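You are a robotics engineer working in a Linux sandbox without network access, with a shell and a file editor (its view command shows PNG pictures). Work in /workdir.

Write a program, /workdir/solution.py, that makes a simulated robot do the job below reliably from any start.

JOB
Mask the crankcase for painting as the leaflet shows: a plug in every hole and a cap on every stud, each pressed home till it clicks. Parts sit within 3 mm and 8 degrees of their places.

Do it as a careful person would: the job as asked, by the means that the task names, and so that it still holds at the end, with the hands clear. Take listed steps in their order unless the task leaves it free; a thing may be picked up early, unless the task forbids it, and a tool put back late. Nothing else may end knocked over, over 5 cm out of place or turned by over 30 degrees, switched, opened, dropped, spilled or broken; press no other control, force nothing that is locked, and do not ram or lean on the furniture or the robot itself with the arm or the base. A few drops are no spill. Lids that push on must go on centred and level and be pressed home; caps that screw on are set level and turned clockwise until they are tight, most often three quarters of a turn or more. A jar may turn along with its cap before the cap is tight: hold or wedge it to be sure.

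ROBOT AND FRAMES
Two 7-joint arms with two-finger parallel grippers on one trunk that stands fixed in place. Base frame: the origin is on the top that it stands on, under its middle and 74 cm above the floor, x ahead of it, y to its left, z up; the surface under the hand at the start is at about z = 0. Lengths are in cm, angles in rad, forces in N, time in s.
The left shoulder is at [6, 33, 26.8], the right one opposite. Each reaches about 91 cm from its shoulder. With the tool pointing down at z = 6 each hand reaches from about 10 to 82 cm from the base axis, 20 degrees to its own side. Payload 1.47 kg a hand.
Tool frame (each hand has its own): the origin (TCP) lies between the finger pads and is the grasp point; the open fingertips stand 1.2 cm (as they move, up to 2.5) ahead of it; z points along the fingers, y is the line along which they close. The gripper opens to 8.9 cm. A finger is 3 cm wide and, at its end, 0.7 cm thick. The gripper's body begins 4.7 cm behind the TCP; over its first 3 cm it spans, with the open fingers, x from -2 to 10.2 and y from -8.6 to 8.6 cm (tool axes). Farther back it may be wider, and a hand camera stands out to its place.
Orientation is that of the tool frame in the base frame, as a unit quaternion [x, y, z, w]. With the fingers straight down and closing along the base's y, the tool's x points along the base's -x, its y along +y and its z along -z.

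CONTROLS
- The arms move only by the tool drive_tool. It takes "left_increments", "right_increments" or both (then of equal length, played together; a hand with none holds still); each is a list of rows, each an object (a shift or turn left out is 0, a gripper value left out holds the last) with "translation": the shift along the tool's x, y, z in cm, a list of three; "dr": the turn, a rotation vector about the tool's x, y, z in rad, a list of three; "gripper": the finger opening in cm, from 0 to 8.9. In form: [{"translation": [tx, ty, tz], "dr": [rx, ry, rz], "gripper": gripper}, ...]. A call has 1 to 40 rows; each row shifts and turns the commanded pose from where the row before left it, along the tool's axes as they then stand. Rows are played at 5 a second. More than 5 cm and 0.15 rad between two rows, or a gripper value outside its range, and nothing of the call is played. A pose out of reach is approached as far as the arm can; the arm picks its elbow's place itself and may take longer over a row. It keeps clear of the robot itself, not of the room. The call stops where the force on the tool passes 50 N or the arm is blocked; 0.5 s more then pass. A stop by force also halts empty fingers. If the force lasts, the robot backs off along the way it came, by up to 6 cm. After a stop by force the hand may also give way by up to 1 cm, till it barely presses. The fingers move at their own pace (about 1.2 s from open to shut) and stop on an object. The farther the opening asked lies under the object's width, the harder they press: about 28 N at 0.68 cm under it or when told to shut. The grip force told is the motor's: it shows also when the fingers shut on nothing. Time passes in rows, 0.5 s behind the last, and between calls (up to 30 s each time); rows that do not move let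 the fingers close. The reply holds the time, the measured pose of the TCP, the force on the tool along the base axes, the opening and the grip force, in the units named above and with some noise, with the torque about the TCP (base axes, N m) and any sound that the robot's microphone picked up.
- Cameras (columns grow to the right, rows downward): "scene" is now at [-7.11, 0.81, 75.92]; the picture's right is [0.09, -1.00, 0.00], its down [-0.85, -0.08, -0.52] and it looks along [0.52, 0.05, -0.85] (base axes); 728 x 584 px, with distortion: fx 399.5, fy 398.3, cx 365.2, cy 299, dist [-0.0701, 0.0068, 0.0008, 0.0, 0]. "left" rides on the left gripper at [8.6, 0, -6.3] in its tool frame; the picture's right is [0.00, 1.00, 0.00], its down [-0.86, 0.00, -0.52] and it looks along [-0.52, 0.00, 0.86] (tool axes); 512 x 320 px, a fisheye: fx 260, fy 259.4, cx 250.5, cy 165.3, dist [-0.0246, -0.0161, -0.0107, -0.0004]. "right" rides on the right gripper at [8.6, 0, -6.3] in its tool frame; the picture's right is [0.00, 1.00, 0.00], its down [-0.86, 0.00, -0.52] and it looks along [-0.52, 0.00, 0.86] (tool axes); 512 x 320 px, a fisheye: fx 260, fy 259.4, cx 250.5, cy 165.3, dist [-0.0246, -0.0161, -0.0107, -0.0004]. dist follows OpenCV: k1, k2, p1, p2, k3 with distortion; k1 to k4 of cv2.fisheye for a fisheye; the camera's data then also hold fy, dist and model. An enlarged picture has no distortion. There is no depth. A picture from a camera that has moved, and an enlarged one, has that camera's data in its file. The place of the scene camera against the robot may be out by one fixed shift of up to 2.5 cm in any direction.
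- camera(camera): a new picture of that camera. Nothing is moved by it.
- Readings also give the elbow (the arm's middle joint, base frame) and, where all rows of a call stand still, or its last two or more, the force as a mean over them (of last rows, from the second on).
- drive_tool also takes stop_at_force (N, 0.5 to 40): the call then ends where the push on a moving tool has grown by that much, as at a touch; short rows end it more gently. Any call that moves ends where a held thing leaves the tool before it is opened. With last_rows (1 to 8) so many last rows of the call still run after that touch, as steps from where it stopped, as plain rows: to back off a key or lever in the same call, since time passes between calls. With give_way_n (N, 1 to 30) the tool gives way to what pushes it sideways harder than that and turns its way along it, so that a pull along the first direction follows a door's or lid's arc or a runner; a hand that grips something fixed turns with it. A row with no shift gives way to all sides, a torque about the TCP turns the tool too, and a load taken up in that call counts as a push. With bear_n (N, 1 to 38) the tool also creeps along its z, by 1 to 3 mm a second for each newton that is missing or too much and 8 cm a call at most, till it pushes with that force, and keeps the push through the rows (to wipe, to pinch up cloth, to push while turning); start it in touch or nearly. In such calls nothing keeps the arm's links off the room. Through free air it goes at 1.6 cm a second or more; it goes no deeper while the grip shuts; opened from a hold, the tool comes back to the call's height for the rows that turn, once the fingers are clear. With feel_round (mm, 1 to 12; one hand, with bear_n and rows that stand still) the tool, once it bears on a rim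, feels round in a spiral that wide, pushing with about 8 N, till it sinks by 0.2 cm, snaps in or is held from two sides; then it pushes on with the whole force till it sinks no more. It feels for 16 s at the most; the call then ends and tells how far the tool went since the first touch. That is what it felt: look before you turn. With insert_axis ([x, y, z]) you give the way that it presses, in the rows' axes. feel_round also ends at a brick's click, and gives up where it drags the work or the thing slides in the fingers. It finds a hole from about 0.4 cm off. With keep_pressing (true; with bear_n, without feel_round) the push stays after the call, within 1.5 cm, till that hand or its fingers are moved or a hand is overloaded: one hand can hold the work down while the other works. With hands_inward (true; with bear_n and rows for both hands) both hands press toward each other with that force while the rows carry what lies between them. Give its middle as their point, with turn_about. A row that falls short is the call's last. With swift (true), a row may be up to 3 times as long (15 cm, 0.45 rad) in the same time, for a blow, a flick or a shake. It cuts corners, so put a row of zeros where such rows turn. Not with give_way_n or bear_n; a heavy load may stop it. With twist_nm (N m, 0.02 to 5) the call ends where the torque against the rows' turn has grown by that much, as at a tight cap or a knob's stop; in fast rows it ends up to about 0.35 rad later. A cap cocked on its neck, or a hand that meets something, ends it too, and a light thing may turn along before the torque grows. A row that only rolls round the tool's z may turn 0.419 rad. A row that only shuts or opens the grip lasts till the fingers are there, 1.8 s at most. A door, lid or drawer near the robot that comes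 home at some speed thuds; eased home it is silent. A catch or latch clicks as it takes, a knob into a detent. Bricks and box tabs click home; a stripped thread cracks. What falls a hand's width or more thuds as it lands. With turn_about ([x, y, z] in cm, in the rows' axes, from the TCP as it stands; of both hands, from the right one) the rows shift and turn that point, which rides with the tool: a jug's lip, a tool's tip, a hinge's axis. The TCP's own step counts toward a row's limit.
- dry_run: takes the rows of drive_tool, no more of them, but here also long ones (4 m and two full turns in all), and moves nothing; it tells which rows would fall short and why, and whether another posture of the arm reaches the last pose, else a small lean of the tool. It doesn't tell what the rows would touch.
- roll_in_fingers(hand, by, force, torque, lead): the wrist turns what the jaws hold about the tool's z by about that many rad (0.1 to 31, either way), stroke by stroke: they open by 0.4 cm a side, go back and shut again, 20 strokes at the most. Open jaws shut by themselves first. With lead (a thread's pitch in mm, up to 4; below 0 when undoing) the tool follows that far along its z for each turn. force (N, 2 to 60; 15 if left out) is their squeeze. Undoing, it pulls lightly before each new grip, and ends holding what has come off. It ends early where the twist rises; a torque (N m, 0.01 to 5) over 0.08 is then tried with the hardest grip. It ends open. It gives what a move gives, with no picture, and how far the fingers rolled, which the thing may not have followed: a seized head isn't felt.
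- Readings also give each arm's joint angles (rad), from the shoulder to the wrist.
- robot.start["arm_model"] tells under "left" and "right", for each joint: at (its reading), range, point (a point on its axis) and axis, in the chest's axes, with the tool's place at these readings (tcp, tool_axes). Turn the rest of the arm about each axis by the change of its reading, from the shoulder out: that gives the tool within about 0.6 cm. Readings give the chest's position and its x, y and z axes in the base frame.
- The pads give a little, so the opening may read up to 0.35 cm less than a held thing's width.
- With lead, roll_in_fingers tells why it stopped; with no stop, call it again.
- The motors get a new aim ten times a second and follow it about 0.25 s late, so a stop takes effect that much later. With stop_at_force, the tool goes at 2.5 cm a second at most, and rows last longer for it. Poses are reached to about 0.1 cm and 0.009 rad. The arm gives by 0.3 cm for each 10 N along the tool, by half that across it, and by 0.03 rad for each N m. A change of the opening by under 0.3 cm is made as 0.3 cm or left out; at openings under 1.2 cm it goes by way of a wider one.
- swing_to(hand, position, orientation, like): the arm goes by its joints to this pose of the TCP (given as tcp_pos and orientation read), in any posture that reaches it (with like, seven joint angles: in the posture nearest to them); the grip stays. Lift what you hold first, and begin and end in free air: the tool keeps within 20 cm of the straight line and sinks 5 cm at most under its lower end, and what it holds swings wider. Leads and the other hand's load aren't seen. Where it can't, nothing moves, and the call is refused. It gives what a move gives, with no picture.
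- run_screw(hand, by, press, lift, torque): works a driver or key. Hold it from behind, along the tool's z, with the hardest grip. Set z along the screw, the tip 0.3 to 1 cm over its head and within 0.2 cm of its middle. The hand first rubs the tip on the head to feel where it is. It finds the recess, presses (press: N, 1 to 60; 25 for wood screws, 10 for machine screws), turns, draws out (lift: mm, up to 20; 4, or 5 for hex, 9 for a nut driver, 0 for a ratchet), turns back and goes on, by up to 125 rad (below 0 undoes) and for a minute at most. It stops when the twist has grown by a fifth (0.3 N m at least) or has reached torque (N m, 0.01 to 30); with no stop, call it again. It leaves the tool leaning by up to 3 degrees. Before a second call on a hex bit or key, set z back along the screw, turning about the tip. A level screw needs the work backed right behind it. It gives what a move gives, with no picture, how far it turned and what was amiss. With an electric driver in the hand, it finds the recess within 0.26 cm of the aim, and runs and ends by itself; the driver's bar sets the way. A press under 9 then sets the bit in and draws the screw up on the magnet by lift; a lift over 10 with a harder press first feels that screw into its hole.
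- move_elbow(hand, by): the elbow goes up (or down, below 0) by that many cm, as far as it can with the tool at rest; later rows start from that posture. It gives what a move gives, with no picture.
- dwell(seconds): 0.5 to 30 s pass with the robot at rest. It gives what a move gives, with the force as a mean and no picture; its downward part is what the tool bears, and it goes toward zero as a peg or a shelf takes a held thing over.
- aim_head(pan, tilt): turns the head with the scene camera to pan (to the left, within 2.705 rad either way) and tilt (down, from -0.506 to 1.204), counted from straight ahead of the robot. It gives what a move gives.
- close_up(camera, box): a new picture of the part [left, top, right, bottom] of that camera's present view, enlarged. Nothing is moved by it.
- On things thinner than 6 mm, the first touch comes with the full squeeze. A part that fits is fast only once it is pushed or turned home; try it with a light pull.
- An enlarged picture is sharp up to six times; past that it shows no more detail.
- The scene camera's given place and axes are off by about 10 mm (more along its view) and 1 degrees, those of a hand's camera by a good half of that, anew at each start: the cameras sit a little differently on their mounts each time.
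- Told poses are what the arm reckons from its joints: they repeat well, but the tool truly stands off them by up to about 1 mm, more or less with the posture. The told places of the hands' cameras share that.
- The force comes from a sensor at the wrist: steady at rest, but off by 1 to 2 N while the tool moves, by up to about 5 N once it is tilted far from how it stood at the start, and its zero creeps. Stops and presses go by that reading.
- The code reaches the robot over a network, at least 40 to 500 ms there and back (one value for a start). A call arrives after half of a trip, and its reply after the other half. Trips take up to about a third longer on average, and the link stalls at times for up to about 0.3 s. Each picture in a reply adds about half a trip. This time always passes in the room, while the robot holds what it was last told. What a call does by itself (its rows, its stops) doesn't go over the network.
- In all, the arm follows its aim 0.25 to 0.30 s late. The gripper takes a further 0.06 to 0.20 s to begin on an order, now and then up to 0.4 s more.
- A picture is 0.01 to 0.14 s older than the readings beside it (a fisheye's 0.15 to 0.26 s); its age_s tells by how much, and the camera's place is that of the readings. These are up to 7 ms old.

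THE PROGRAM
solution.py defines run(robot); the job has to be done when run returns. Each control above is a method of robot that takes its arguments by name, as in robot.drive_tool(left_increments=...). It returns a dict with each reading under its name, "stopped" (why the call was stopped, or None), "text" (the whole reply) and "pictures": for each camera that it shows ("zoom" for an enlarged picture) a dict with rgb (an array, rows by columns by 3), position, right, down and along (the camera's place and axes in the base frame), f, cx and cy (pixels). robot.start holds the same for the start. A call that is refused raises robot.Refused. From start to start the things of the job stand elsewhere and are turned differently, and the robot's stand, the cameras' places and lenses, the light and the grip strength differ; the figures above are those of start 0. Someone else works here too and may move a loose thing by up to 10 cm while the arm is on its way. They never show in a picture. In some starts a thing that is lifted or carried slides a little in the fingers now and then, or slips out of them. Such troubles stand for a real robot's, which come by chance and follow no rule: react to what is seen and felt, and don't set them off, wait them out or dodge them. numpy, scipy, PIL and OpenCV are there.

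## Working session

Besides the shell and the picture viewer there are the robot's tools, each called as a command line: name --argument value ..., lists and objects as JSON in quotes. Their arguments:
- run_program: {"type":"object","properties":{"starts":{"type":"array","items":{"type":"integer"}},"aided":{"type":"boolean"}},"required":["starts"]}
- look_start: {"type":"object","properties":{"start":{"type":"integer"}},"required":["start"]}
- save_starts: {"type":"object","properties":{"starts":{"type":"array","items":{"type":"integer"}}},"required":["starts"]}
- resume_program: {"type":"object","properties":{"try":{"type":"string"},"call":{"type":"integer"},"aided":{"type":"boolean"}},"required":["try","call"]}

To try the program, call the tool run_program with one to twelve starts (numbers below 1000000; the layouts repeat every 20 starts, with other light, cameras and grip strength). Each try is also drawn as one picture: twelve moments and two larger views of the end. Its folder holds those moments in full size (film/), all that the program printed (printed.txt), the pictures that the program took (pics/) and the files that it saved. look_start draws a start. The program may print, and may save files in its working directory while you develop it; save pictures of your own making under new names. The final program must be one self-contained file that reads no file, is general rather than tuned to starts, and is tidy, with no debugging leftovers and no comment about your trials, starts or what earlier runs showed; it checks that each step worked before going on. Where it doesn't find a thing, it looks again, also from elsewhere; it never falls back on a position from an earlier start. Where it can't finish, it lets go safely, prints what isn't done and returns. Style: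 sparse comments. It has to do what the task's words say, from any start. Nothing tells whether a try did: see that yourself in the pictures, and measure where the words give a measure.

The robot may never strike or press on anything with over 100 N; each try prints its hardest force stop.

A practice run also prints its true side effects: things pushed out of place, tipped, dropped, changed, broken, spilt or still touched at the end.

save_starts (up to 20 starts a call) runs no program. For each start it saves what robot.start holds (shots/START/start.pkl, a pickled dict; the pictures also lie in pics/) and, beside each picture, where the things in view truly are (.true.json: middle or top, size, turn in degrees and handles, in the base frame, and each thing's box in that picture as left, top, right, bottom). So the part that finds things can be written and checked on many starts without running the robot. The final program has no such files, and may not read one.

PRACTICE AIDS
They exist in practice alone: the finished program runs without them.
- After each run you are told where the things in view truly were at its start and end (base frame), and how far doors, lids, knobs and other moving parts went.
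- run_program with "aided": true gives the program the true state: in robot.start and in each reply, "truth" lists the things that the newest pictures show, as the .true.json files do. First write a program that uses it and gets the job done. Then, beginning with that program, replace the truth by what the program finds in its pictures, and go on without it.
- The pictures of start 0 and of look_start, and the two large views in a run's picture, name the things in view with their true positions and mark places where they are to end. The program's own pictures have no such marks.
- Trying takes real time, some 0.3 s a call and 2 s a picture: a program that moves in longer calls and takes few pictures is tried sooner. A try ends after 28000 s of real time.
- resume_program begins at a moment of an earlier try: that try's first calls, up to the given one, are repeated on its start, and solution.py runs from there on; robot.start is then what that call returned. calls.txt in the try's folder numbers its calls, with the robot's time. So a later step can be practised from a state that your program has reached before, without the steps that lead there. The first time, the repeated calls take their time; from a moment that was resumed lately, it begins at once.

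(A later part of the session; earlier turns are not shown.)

run_program --starts '[101,102,103,104,105,106,107,108,109,110,111,112]' --aided false

```text
start 101: the program ran to its end; ended at 1322 s after 985 calls; force stops 0; side effects: none; picture: runs/034_start101/film.png
truly, at the start (base frame, cm): small plug middle [31.8, 28.6, 1.9], turned 36.0 degrees; small plug middle [27.1, 9.9, 1.9], turned 24.0 degrees; small plug middle [41.3, 21.4, 1.9], turned 96.0 degrees; small plug middle [32.3, 9.7, 1.9], turned -24.0 degrees; small plug middle [32.8, 22.5, 1.9], turned 85.0 degrees; small plug middle [43.4, -19.4, 1.9], turned 3.0 degrees; small plug middle [45.2, 17.0, 1.9], turned -150.0 degrees; small plug middle [45.6, 10.9, 1.9], turned -166.0 degrees; medium plug middle [27.7, 26.1, 2.6], turned -45.0 degrees; medium plug middle [42.3, 26.1, 2.6], turned -132.0 degrees; large plug middle [28.5, -27.5, 2.6], turned -90.0 degrees; large plug middle [39.3, -32.1, 2.6], turned -61.0 degrees; wide plug middle [44.1, -38.8, 2.6], turned 177.0 degrees; stud cap middle [34.2, -28.2, 2.0], turned -161.0 degrees; stud cap middle [35.5, -46.0, 0.8], turned -70.0 degrees; stud cap middle [42.6, -25.2, 2.0], turned 158.0 degrees
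truly, at the end (base frame, cm): small plug middle [39.1, -13.6, 5.2], turned -118.0 degrees; small plug middle [40.2, -1.4, 5.2], turned 71.0 degrees; small plug middle [29.6, -19.4, 5.2], turned -24.0 degrees; small plug middle [28.7, 5.3, 5.2], turned 84.0 degrees; small plug middle [26.1, -13.6, 5.2], turned -26.0 degrees; small plug middle [36.4, 5.3, 5.2], turned 160.0 degrees; small plug middle [35.5, -19.4, 5.2], turned -15.0 degrees; small plug middle [24.8, -1.4, 5.2], turned 86.0 degrees; medium plug middle [35.2, -15.4, 5.3], turned -45.0 degrees; medium plug middle [28.7, -10.0, 5.3], turned 168.0 degrees; large plug middle [30.4, -15.2, 5.3], turned -37.0 degrees; large plug middle [34.7, -10.0, 5.3], turned -16.0 degrees; wide plug middle [32.5, -1.4, 5.3], turned -123.0 degrees; stud cap middle [28.9, -3.9, 6.1], turned -44.0 degrees; stud cap middle [36.1, -3.9, 6.1], turned -44.0 degrees; stud cap middle [28.9, 1.2, 6.1], turned 111.0 degrees
Trying again: the large plug slipped in the fingers
Every plug and cap is home.

start 102: the program ran to its end; ended at 1602 s after 1096 calls; force stops 0; side effects: none; picture: runs/034_start102/film.png
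truly, at the start (base frame, cm): small plug middle [29.9, 30.8, 1.9], turned 155.0 degrees; small plug middle [43.9, 4.7, 1.9], turned 126.0 degrees; small plug middle [30.6, 27.5, 1.9], turned -148.0 degrees; small plug middle [44.0, 9.9, 1.9], turned -63.0 degrees; small plug middle [42.5, 26.5, 1.9], turned -170.0 degrees; small plug middle [45.4, -5.0, 1.9], turned -103.0 degrees; small plug middle [45.8, 34.1, 1.9], turned -35.0 degrees; small plug middle [26.2, 14.7, 1.9], turned -53.0 degrees; medium plug middle [26.6, 27.0, 2.6], turned 166.0 degrees; medium plug middle [37.7, 36.1, 1.1], turned -177.0 degrees; large plug middle [29.9, -20.5, 2.6], turned -19.0 degrees; large plug middle [45.3, -35.7, 2.6], turned 173.0 degrees; wide plug middle [37.6, -40.7, 1.4], turned -61.0 degrees; stud cap middle [34.4, -22.7, 1.9], turned 107.0 degrees; stud cap middle [37.4, -34.6, 1.9], turned 93.0 degrees; stud cap middle [46.5, -23.1, 1.9], turned -106.0 degrees
truly, at the end (base frame, cm): small plug middle [39.1, -8.6, 5.2], turned 81.0 degrees; small plug middle [35.5, -14.3, 5.2], turned -68.0 degrees; small plug middle [40.3, 3.6, 5.2], turned 93.0 degrees; small plug middle [26.1, -8.5, 5.2], turned -64.0 degrees; small plug middle [28.7, 10.3, 5.2], turned 28.0 degrees; small plug middle [29.6, -14.3, 5.2], turned -3.0 degrees; small plug middle [24.9, 3.7, 5.2], turned 85.0 degrees; small plug middle [36.4, 10.3, 5.2], turned 157.0 degrees; medium plug middle [28.8, -5.0, 5.3], turned 142.0 degrees; medium plug middle [35.1, -10.4, 5.3], turned 49.0 degrees; large plug middle [30.3, -10.2, 5.3], turned -4.0 degrees; large plug middle [34.8, -5.0, 5.3], turned -142.0 degrees; wide plug middle [32.6, 3.6, 5.3], turned 1.0 degrees; stud cap middle [29.0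, 6.2, 6.1], turned 66.0 degrees; stud cap middle [36.2, 1.1, 6.1], turned -10.0 degrees; stud cap middle [36.2, 6.2, 6.1], turned -49.0 degrees
Trying again: the arm does not follow its way
Trying again: the fingers did not get the small plug
Every plug and cap is home.

start 103: the program ran to its end; ended at 1399 s after 960 calls; force stops 0; side effects: none; picture: runs/034_start103/film.png
truly, at the start (base frame, cm): small plug middle [26.9, 32.6, 1.9], turned -15.0 degrees; small plug middle [38.3, 15.0, 1.9], turned -38.0 degrees; small plug middle [47.1, 29.3, 1.9], turned 148.0 degrees; small plug middle [32.0, 18.5, 2.6], turned -90.0 degrees; small plug middle [42.8, 26.8, 1.9], turned -79.0 degrees; small plug middle [26.8, 15.4, 1.9], turned -53.0 degrees; small plug middle [39.0, 29.6, 1.9], turned 25.0 degrees; small plug middle [45.5, -8.5, 1.9], turned -75.0 degrees; medium plug middle [30.6, 30.4, 2.6], turned -70.0 degrees; medium plug middle [45.0, 33.3, 2.6], turned -120.0 degrees; large plug middle [30.8, -19.3, 2.6], turned -145.0 degrees; large plug middle [41.0, -26.3, 2.6], turned -85.0 degrees; wide plug middle [31.1, -39.7, 2.0], turned -15.0 degrees; stud cap middle [45.6, -12.2, 2.0], turned -142.0 degrees; stud cap middle [38.2, -31.1, 2.0], turned 39.0 degrees; stud cap middle [46.8, -3.7, 2.0], turned -131.0 degrees
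truly, at the end (base frame, cm): small plug middle [26.0, -8.9, 5.2], turned -26.0 degrees; small plug middle [29.5, -14.7, 5.2], turned -49.0 degrees; small plug middle [39.0, -9.0, 5.2], turned 80.0 degrees; small plug middle [28.8, 10.0, 5.2], turned -109.0 degrees; small plug middle [40.3, 3.2, 5.2], turned 94.0 degrees; small plug middle [36.5, 9.9, 5.2], turned 154.0 degrees; small plug middle [24.9, 3.4, 5.2], turned 64.0 degrees; small plug middle [35.4, -14.7, 5.2], turned -26.0 degrees; medium plug middle [28.7, -5.3, 5.3], turned -131.0 degrees; medium plug middle [35.1, -10.7, 5.3], turned 178.0 degrees; large plug middle [34.7, -5.3, 5.3], turned -131.0 degrees; large plug middle [30.3, -10.5, 5.3], turned -50.0 degrees; wide plug middle [32.6, 3.3, 5.3], turned 74.0 degrees; stud cap middle [36.2, 5.8, 6.1], turned 24.0 degrees; stud cap middle [29.0, 0.8, 6.1], turned 142.0 degrees; stud cap middle [29.0, 5.8, 6.1], turned 24.0 degrees
Trying again: the large plug does not find its seat
Every plug and cap is home.

start 104: the program ran to its end; ended at 1253 s after 943 calls; force stops 0; side effects: none; picture: runs/034_start104/film.png
truly, at the start (base frame, cm): small plug middle [44.9, 21.5, 1.9], turned 10.0 degrees; small plug middle [33.0, 13.5, 2.6], turned -90.0 degrees; small plug middle [50.3, 33.0, 0.7], turned -76.0 degrees; small plug middle [35.6, 9.2, 1.9], turned 20.0 degrees; small plug middle [57.9, 17.4, 0.7], turned -38.0 degrees; small plug middle [41.0, 10.3, 1.9], turned 129.0 degrees; small plug middle [44.7, 26.8, 1.9], turned 161.0 degrees; small plug middle [41.0, 13.5, 2.6], turned -114.0 degrees; medium plug middle [34.9, 23.7, 2.6], turned 36.0 degrees; medium plug middle [40.8, 20.9, 2.6], turned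 13.0 degrees; large plug middle [48.7, -24.0, 2.6], turned 70.0 degrees; large plug middle [39.6, -39.5, 2.6], turned -161.0 degrees; wide plug middle [47.3, -31.3, 2.6], turned -4.0 degrees; stud cap middle [48.4, -6.9, 2.0], turned 17.0 degrees; stud cap middle [34.8, -41.7, 2.0], turned 33.0 degrees; stud cap middle [48.3, -15.5, 2.0], turned 32.0 degrees
truly, at the end (base frame, cm): small plug middle [29.9, -1.4, 5.2], turned 68.0 degrees; small plug middle [45.3, -1.4, 5.2], turned -107.0 degrees; small plug middle [34.6, -19.4, 5.2], turned -159.0 degrees; small plug middle [41.4, 5.3, 5.2], turned 179.0 degrees; small plug middle [40.5, -19.4, 5.2], turned -105.0 degrees; small plug middle [33.7, 5.3, 5.2], turned 143.0 degrees; small plug middle [31.1, -13.6, 5.2], turned 76.0 degrees; small plug middle [44.1, -13.6, 5.2], turned -150.0 degrees; medium plug middle [40.2, -15.4, 5.3], turned -8.0 degrees; medium plug middle [33.8, -10.0, 5.3], turned -18.0 degrees; large plug middle [35.4, -15.2, 5.3], turned 85.0 degrees; large plug middle [39.8, -10.0, 5.3], turned -116.0 degrees; wide plug middle [37.6, -1.4, 5.3], turned 41.0 degrees; stud cap middle [34.0, 1.1, 6.1], turned 105.0 degrees; stud cap middle [41.2, 1.1, 6.1], turned 128.0 degrees; stud cap middle [34.0, -3.9, 6.1], turned 146.0 degrees
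Every plug and cap is home.

start 105: the program ran to its end; ended at 1495 s after 1088 calls; force stops 0; side effects: none; picture: runs/034_start105/film.png
truly, at the start (base frame, cm): small plug middle [36.6, 33.6, 1.9], turned 75.0 degrees; small plug middle [44.7, 1.5, 1.9], turned 34.0 degrees; small plug middle [44.3, 22.5, 1.9], turned -77.0 degrees; small plug middle [28.1, 14.9, 1.9], turned -159.0 degrees; small plug middle [28.4, 30.7, 1.9], turned -9.0 degrees; small plug middle [44.5, -4.4, 1.9], turned -169.0 degrees; small plug middle [32.0, 32.2, 1.9], turned 28.0 degrees; small plug middle [44.8, 12.3, 1.9], turned 25.0 degrees; medium plug middle [41.6, 33.1, 2.6], turned -78.0 degrees; medium plug middle [45.8, 27.2, 2.6], turned -123.0 degrees; large plug middle [28.5, -22.5, 2.6], turned -90.0 degrees; large plug middle [35.7, -24.3, 2.6], turned 63.0 degrees; wide plug middle [42.8, -34.6, 2.6], turned 13.0 degrees; stud cap middle [32.7, -18.1, 2.0], turned 33.0 degrees; stud cap middle [45.5, -29.1, 2.0], turned 36.0 degrees; stud cap middle [43.4, -18.2, 2.0], turned 60.0 degrees
truly, at the end (base frame, cm): small plug middle [26.1, -8.6, 5.2], turned -4.0 degrees; small plug middle [28.7, 10.3, 5.2], turned 114.0 degrees; small plug middle [24.9, 3.6, 5.2], turned 60.0 degrees; small plug middle [29.6, -14.4, 5.2], turned 18.0 degrees; small plug middle [40.3, 3.6, 5.2], turned 92.0 degrees; small plug middle [35.5, -14.4, 5.2], turned -40.0 degrees; small plug middle [39.1, -8.6, 5.2], turned -92.0 degrees; small plug middle [36.4, 10.3, 5.2], turned 176.0 degrees; medium plug middle [35.2, -10.4, 5.3], turned -138.0 degrees; medium plug middle [28.8, -5.0, 5.3], turned -168.0 degrees; large plug middle [34.8, -5.0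, 5.3], turned -45.0 degrees; large plug middle [30.4, -10.2, 5.3], turned 93.0 degrees; wide plug middle [32.6, 3.6, 5.3], turned 73.0 degrees; stud cap middle [28.9, 6.1, 6.1], turned 167.0 degrees; stud cap middle [29.0, 1.1, 6.1], turned 152.0 degrees; stud cap middle [36.2, 6.1, 6.1], turned 109.0 degrees
Trying again: the fingers did not get the small plug
Trying again: stopped (right hand): the held thing left the tool; the commanded pose is now the measured one
Every plug and cap is home.

start 106: the program ran to its end; ended at 1507 s after 958 calls; force stops 0; side effects: none; picture: runs/034_start106/film.png
truly, at the start (base frame, cm): small plug middle [53.3, 31.5, 1.2], turned 0.0 degrees; small plug middle [43.8, 14.7, 1.9], turned 68.0 degrees; small plug middle [37.8, 33.1, 1.9], turned -130.0 degrees; small plug middle [49.1, 18.6, 1.9], turned -160.0 degrees; small plug middle [41.8, 26.3, 1.9], turned -10.0 degrees; small plug middle [49.9, 9.6, 1.9], turned -10.0 degrees; small plug middle [46.1, 26.3, 1.9], turned -102.0 degrees; small plug middle [36.4, 14.1, 1.9], turned -119.0 degrees; medium plug middle [35.1, 28.5, 2.6], turned 18.0 degrees; medium plug middle [31.7, 36.3, 1.1], turned -176.0 degrees; large plug middle [35.3, -20.7, 2.6], turned -179.0 degrees; large plug middle [40.6, -35.1, 2.6], turned 107.0 degrees; wide plug middle [42.1, -42.8, 1.4], turned 14.0 degrees; stud cap middle [48.7, -19.4, 2.0], turned -178.0 degrees; stud cap middle [49.0, -26.0, 2.0], turned 170.0 degrees; stud cap middle [49.3, -11.1, 2.0], turned -178.0 degrees
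truly, at the end (base frame, cm): small plug middle [45.3, 3.6, 5.2], turned 115.0 degrees; small plug middle [33.7, 10.3, 5.2], turned 77.0 degrees; small plug middle [44.1, -8.6, 5.2], turned -119.0 degrees; small plug middle [34.6, -14.4, 5.2], turned -3.0 degrees; small plug middle [29.9, 3.6, 5.2], turned 63.0 degrees; small plug middle [40.5, -14.4, 5.2], turned -19.0 degrees; small plug middle [31.1, -8.6, 5.2], turned -153.0 degrees; small plug middle [41.4, 10.3, 5.2], turned 43.0 degrees; medium plug middle [33.8, -5.0, 5.3], turned -28.0 degrees; medium plug middle [40.2, -10.4, 5.3], turned 27.0 degrees; large plug middle [35.4, -10.2, 5.3], turned -164.0 degrees; large plug middle [39.8, -5.0, 5.3], turned 151.0 degrees; wide plug middle [37.6, 3.6, 5.3], turned 89.0 degrees; stud cap middle [41.2, 6.1, 6.1], turned -43.0 degrees; stud cap middle [34.0, 1.1, 6.1], turned 168.0 degrees; stud cap middle [34.0, 6.1, 6.1], turned 175.0 degrees
Every plug and cap is home.

start 107: the program ran to its end; ended at 1446 s after 1015 calls; force stops 0; side effects: none; picture: runs/034_start107/film.png
truly, at the start (base frame, cm): small plug middle [34.3, 29.4, 1.9], turned 8.0 degrees; small plug middle [43.5, 3.4, 1.9], turned -105.0 degrees; small plug middle [46.8, 24.9, 1.9], turned 79.0 degrees; small plug middle [43.3, 18.5, 1.9], turned 75.0 degrees; small plug middle [26.9, 27.7, 1.9], turned -137.0 degrees; small plug middle [40.1, 14.8, 1.9], turned 27.0 degrees; small plug middle [36.8, 25.7, 1.9], turned 178.0 degrees; small plug middle [46.9, 3.7, 1.9], turned -26.0 degrees; medium plug middle [46.1, 30.3, 2.6], turned -94.0 degrees; medium plug middle [28.7, 36.5, 1.1], turned 23.0 degrees; large plug middle [36.3, -19.0, 2.6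], turned 154.0 degrees; large plug middle [32.0, -32.5, 2.6], turned 65.0 degrees; wide plug middle [47.3, -35.2, 2.6], turned -150.0 degrees; stud cap middle [44.0, -3.5, 2.0], turned 130.0 degrees; stud cap middle [35.4, -42.4, 0.8], turned -87.0 degrees; stud cap middle [38.6, -23.9, 2.0], turned 151.0 degrees
truly, at the end (base frame, cm): small plug middle [26.1, -8.6, 5.2], turned -26.0 degrees; small plug middle [35.5, -14.4, 5.2], turned -14.0 degrees; small plug middle [24.9, 3.6, 5.2], turned -83.0 degrees; small plug middle [28.7, 10.3, 5.2], turned 5.0 degrees; small plug middle [39.1, -8.6, 5.2], turned 100.0 degrees; small plug middle [36.4, 10.3, 5.2], turned 158.0 degrees; small plug middle [40.3, 3.6, 5.2], turned 97.0 degrees; small plug middle [29.6, -14.4, 5.2], turned -26.0 degrees; medium plug middle [28.8, -5.0, 5.3], turned -139.0 degrees; medium plug middle [35.2, -10.4, 5.3], turned 19.0 degrees; large plug middle [34.8, -5.0, 5.3], turned 169.0 degrees; large plug middle [30.4, -10.2, 5.3], turned 109.0 degrees; wide plug middle [32.6, 3.6, 5.3], turned -90.0 degrees; stud cap middle [29.0, 1.1, 6.1], turned 140.0 degrees; stud cap middle [36.2, 1.1, 6.1], turned -49.0 degrees; stud cap middle [36.2, 6.1, 6.1], turned -18.0 degrees
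Every plug and cap is home.

start 108: the program ran to its end; ended at 1116 s after 853 calls; force stops 0; side effects: none; picture: runs/034_start108/film.png
truly, at the start (base frame, cm): small plug middle [53.4, 17.1, 1.2], turned -7.0 degrees; small plug middle [36.9, 4.4, 1.9], turned 132.0 degrees; small plug middle [47.9, 19.6, 1.9], turned 17.0 degrees; small plug middle [37.0, 8.5, 2.6], turned -90.0 degrees; small plug middle [37.0, 12.6, 2.6], turned -180.0 degrees; small plug middle [43.3, 4.8, 1.9], turned -2.0 degrees; small plug middle [33.9, 23.7, 1.9], turned -25.0 degrees; small plug middle [48.7, 0.8, 1.9], turned -6.0 degrees; medium plug middle [49.8, 10.3, 2.6], turned -55.0 degrees; medium plug middle [38.0, 22.8, 2.6], turned -146.0 degrees; large plug middle [31.0, -29.1, 2.6], turned 140.0 degrees; large plug middle [40.9, -37.7, 2.6], turned 163.0 degrees; wide plug middle [31.3, -42.8, 2.6], turned -82.0 degrees; stud cap middle [50.4, -29.2, 1.9], turned 32.0 degrees; stud cap middle [35.9, -50.6, 0.7], turned -88.0 degrees; stud cap middle [51.9, 1.1, 1.9], turned -2.0 degrees
truly, at the end (base frame, cm): small plug middle [29.8, -6.4, 5.2], turned -137.0 degrees; small plug middle [41.4, 0.3, 5.2], turned 177.0 degrees; small plug middle [31.1, -18.6, 5.2], turned 156.0 degrees; small plug middle [45.2, -6.4, 5.2], turned -103.0 degrees; small plug middle [44.1, -18.6, 5.2], turned 143.0 degrees; small plug middle [40.5, -24.4, 5.2], turned -71.0 degrees; small plug middle [34.6, -24.4, 5.2], turned -163.0 degrees; small plug middle [33.7, 0.3, 5.2], turned 28.0 degrees; medium plug middle [40.2, -20.4, 5.3], turned -86.0 degrees; medium plug middle [33.8, -15.0, 5.3], turned 169.0 degrees; large plug middle [35.4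, -20.2, 5.3], turned 156.0 degrees; large plug middle [39.8, -15.0, 5.3], turned -167.0 degrees; wide plug middle [37.5, -6.4, 5.3], turned -7.0 degrees; stud cap middle [41.1, -3.8, 6.1], turned 65.0 degrees; stud cap middle [41.1, -8.9, 6.1], turned 132.0 degrees; stud cap middle [33.9, -3.9, 6.1], turned 86.0 degrees
Every plug and cap is home.

start 109: the program ran to its end; ended at 1352 s after 963 calls; force stops 0; side effects: none; picture: runs/034_start109/film.png
truly, at the start (base frame, cm): small plug middle [28.9, 21.1, 1.9], turned 80.0 degrees; small plug middle [43.4, 7.4, 1.9], turned -21.0 degrees; small plug middle [44.9, 12.4, 1.9], turned -117.0 degrees; small plug middle [44.5, 3.6, 1.9], turned -2.0 degrees; small plug middle [31.0, 16.2, 1.9], turned 52.0 degrees; small plug middle [46.7, 8.6, 1.9], turned -138.0 degrees; small plug middle [35.7, 20.5, 1.9], turned -88.0 degrees; small plug middle [26.4, 4.7, 1.9], turned 79.0 degrees; medium plug middle [46.3, 18.2, 2.6], turned -25.0 degrees; medium plug middle [36.4, 15.8, 2.6], turned 94.0 degrees; large plug middle [44.0, -33.2, 2.6], turned -52.0 degrees; large plug middle [30.9, -41.9, 2.6], turned 89.0 degrees; wide plug middle [29.2, -50.0, 1.5], turned -180.0 degrees; stud cap middle [46.1, -14.7, 2.0], turned 116.0 degrees; stud cap middle [35.7, -49.3, 0.8], turned -12.0 degrees; stud cap middle [31.6, -28.7, 2.0], turned 129.0 degrees
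truly, at the end (base frame, cm): small plug middle [26.1, -18.6, 5.2], turned -86.0 degrees; small plug middle [35.6, -24.4, 5.2], turned 5.0 degrees; small plug middle [39.1, -18.6, 5.2], turned -31.0 degrees; small plug middle [29.7, -24.4, 5.2], turned 19.0 degrees; small plug middle [40.3, -6.4, 5.2], turned 95.0 degrees; small plug middle [36.4, 0.3, 5.2], turned 42.0 degrees; small plug middle [24.9, -6.4, 5.2], turned 85.0 degrees; small plug middle [28.7, 0.3, 5.2], turned 4.0 degrees; medium plug middle [35.2, -20.4, 5.3], turned -70.0 degrees; medium plug middle [28.8, -15.0, 5.3], turned 51.0 degrees; large plug middle [30.4, -20.2, 5.3], turned -36.0 degrees; large plug middle [34.8, -15.0, 5.3], turned 134.0 degrees; wide plug middle [32.6, -6.4, 5.3], turned -97.0 degrees; stud cap middle [36.2, -3.8, 6.1], turned 92.0 degrees; stud cap middle [36.2, -8.9, 6.1], turned -46.0 degrees; stud cap middle [28.9, -3.9, 6.1], turned 107.0 degrees
Every plug and cap is home.

start 110: the program ran to its end; ended at 1406 s after 1022 calls; force stops 0; side effects: none; picture: runs/034_start110/film.png
truly, at the start (base frame, cm): small plug middle [36.9, 36.2, 0.7], turned 95.0 degrees; small plug middle [28.5, 14.3, 1.9], turned 32.0 degrees; small plug middle [29.2, 31.1, 1.9], turned -46.0 degrees; small plug middle [32.0, 18.5, 2.6], turned -90.0 degrees; small plug middle [50.0, 31.5, 0.7], turned -45.0 degrees; small plug middle [43.5, 12.4, 1.9], turned -108.0 degrees; small plug middle [39.4, 28.9, 1.9], turned -76.0 degrees; small plug middle [35.0, 14.4, 1.9], turned 126.0 degrees; medium plug middle [33.2, 27.2, 2.6], turned 93.0 degrees; medium plug middle [45.0, 24.1, 2.6], turned 147.0 degrees; large plug middle [45.6, 1.0,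 2.6], turned 103.0 degrees; large plug middle [34.0, -42.6, 1.4], turned -111.0 degrees; wide plug middle [26.4, -36.7, 2.6], turned -110.0 degrees; stud cap middle [26.6, -20.6, 2.0], turned -15.0 degrees; stud cap middle [36.2, -30.9, 2.0], turned -168.0 degrees; stud cap middle [43.8, 7.3, 2.0], turned 159.0 degrees
truly, at the end (base frame, cm): small plug middle [24.9, 3.6, 5.2], turned -116.0 degrees; small plug middle [26.1, -8.6, 5.2], turned -24.0 degrees; small plug middle [39.1, -8.6, 5.2], turned 101.0 degrees; small plug middle [40.3, 3.6, 5.2], turned -111.0 degrees; small plug middle [36.4, 10.2, 5.2], turned 21.0 degrees; small plug middle [28.7, 10.2, 5.2], turned 85.0 degrees; small plug middle [29.6, -14.4, 5.2], turned -25.0 degrees; small plug middle [35.5, -14.4, 5.2], turned -20.0 degrees; medium plug middle [35.2, -10.4, 5.3], turned 34.0 degrees; medium plug middle [28.8, -5.0, 5.3], turned 101.0 degrees; large plug middle [34.8, -5.0, 5.3], turned 103.0 degrees; large plug middle [30.4, -10.2, 5.3], turned -37.0 degrees; wide plug middle [32.6, 3.6, 5.3], turned -51.0 degrees; stud cap middle [36.2, 6.1, 6.1], turned -14.0 degrees; stud cap middle [36.2, 1.0, 6.1], turned -59.0 degrees; stud cap middle [29.0, 6.1, 6.1], turned 148.0 degrees
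Trying again: the fingers did not get the small plug
Trying again: the fingers did not get the small plug
Every plug and cap is home.

start 111: the program ran to its end; ended at 1642 s after 1047 calls; force stops 0; side effects: none; picture: runs/034_start111/film.png
truly, at the start (base frame, cm): small plug middle [29.0, 29.1, 1.9], turned -179.0 degrees; small plug middle [26.6, 15.2, 1.9], turned 153.0 degrees; small plug middle [44.9, 21.6, 1.9], turned 147.0 degrees; small plug middle [30.7, 14.0, 1.9], turned -134.0 degrees; small plug middle [40.0, 26.7, 1.9], turned -170.0 degrees; small plug middle [36.0, 18.5, 2.6], turned -90.0 degrees; small plug middle [46.1, 32.8, 1.9], turned -160.0 degrees; small plug middle [46.8, 18.0, 1.9], turned -97.0 degrees; medium plug middle [41.0, 33.4, 2.6], turned -72.0 degrees; medium plug middle [33.3, 30.1, 2.6], turned 12.0 degrees; large plug middle [45.0, -4.4, 2.6], turned 66.0 degrees; large plug middle [34.4, -40.3, 1.4], turned 63.0 degrees; wide plug middle [42.3, -37.7, 2.6], turned -57.0 degrees; stud cap middle [41.9, -20.4, 2.0], turned -72.0 degrees; stud cap middle [30.6, -25.0, 2.0], turned -32.0 degrees; stud cap middle [45.1, 1.4, 2.0], turned 51.0 degrees
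truly, at the end (base frame, cm): small plug middle [39.1, -8.6, 5.2], turned -94.0 degrees; small plug middle [29.6, -14.4, 5.2], turned -46.0 degrees; small plug middle [28.7, 10.3, 5.2], turned 28.0 degrees; small plug middle [35.5, -14.4, 5.2], turned -95.0 degrees; small plug middle [24.9, 3.6, 5.2], turned 89.0 degrees; small plug middle [40.3, 3.6, 5.2], turned -110.0 degrees; small plug middle [26.1, -8.6, 5.2], turned -6.0 degrees; small plug middle [36.4, 10.3, 5.2], turned 177.0 degrees; medium plug middle [28.8, -5.0, 5.3], turned -132.0 degrees; medium plug middle [35.2, -10.4, 5.3], turned -49.0 degrees; large plug middle [34.8, -5.0, 5.3], turned 66.0 degrees; large plug middle [30.4, -10.2, 5.3], turned 102.0 degrees; wide plug middle [32.6, 3.6, 5.3], turned 3.0 degrees; stud cap middle [36.2, 6.1, 6.1], turned -53.0 degrees; stud cap middle [36.2, 1.1, 6.1], turned -117.0 degrees; stud cap middle [29.0, 6.1, 6.1], turned 122.0 degrees
Trying again: the small plug has been moved
Every plug and cap is home.

start 112: the program ran to its end; ended at 1384 s after 999 calls; force stops 0; side effects: none; picture: runs/034_start112/film.png
truly, at the start (base frame, cm): small plug middle [28.4, 30.8, 1.9], turned 33.0 degrees; small plug middle [31.8, 19.7, 1.9], turned 43.0 degrees; small plug middle [32.0, 27.5, 2.6], turned -90.0 degrees; small plug middle [36.1, 19.2, 1.9], turned -19.0 degrees; small plug middle [30.7, 40.1, 1.3], turned 118.0 degrees; small plug middle [44.0, 18.9, 1.9], turned -106.0 degrees; small plug middle [46.6, 26.1, 1.9], turned 86.0 degrees; small plug middle [43.1, 22.9, 1.9], turned -99.0 degrees; medium plug middle [44.3, 33.6, 2.6], turned 115.0 degrees; medium plug middle [34.1, 35.5, 2.6], turned 109.0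 degrees; large plug middle [31.4, -15.7, 2.6], turned 5.0 degrees; large plug middle [28.4, -35.7, 1.4], turned 128.0 degrees; wide plug middle [37.0, -23.4, 2.6], turned 71.0 degrees; stud cap middle [43.2, -18.7, 2.0], turned -145.0 degrees; stud cap middle [26.3, -24.0, 2.0], turned -127.0 degrees; stud cap middle [45.9, 11.4, 2.0], turned -92.0 degrees
truly, at the end (base frame, cm): small plug middle [39.1, -3.6, 5.2], turned -93.0 degrees; small plug middle [35.5, -9.4, 5.2], turned -43.0 degrees; small plug middle [24.9, 8.6, 5.2], turned -139.0 degrees; small plug middle [29.6, -9.4, 5.2], turned -5.0 degrees; small plug middle [26.1, -3.6, 5.2], turned -48.0 degrees; small plug middle [28.7, 15.3, 5.2], turned 10.0 degrees; small plug middle [36.4, 15.3, 5.2], turned 76.0 degrees; small plug middle [40.3, 8.6, 5.2], turned -84.0 degrees; medium plug middle [28.8, 0.0, 5.3], turned 55.0 degrees; medium plug middle [35.2, -5.4, 5.3], turned 50.0 degrees; large plug middle [34.8, 0.0, 5.3], turned 20.0 degrees; large plug middle [30.4, -5.2, 5.3], turned 158.0 degrees; wide plug middle [32.6, 8.6, 5.3], turned 116.0 degrees; stud cap middle [29.0, 6.1, 6.1], turned 111.0 degrees; stud cap middle [36.2, 11.1, 6.1], turned -33.0 degrees; stud cap middle [29.0, 11.1, 6.1], turned 52.0 degrees
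Every plug and cap is home.
```

```bash
cd /workdir/w; cat fin.py; python3 fin.py 034; ls ../runs/034_start101 ../runs/034_start101/film
```

```text
import sys,glob,os
from show import *
ims=[]
for d in sorted(glob.glob(f'/workdir/runs/{sys.argv[1]}_start*')):
    r=os.path.basename(d); F=files(r); f=F[sorted(F)[-2]]; im=cv2.imread(f); h,w=im.shape[:2]
    im=im[int(h*.2):int(h*.8),int(w*.1):int(w*.7)+0].copy() if len(sys.argv)<3 else im
    cv2.putText(im,r,(5,22),0,.7,(255,0,255),2); ims.append(im)
sheet(ims,4,420)
../runs/034_start101:
calls.txt
film
film.png
pics
printed.txt
solution.py

../runs/034_start101/film:
00_0s.png
01_49s.png
02_87s.png
03_137s.png
04_217s.png
05_300s.png
06_462s.png
07_603s.png
08_744s.png
09_918s.png
10_1076s.png
11_1322s.png
```

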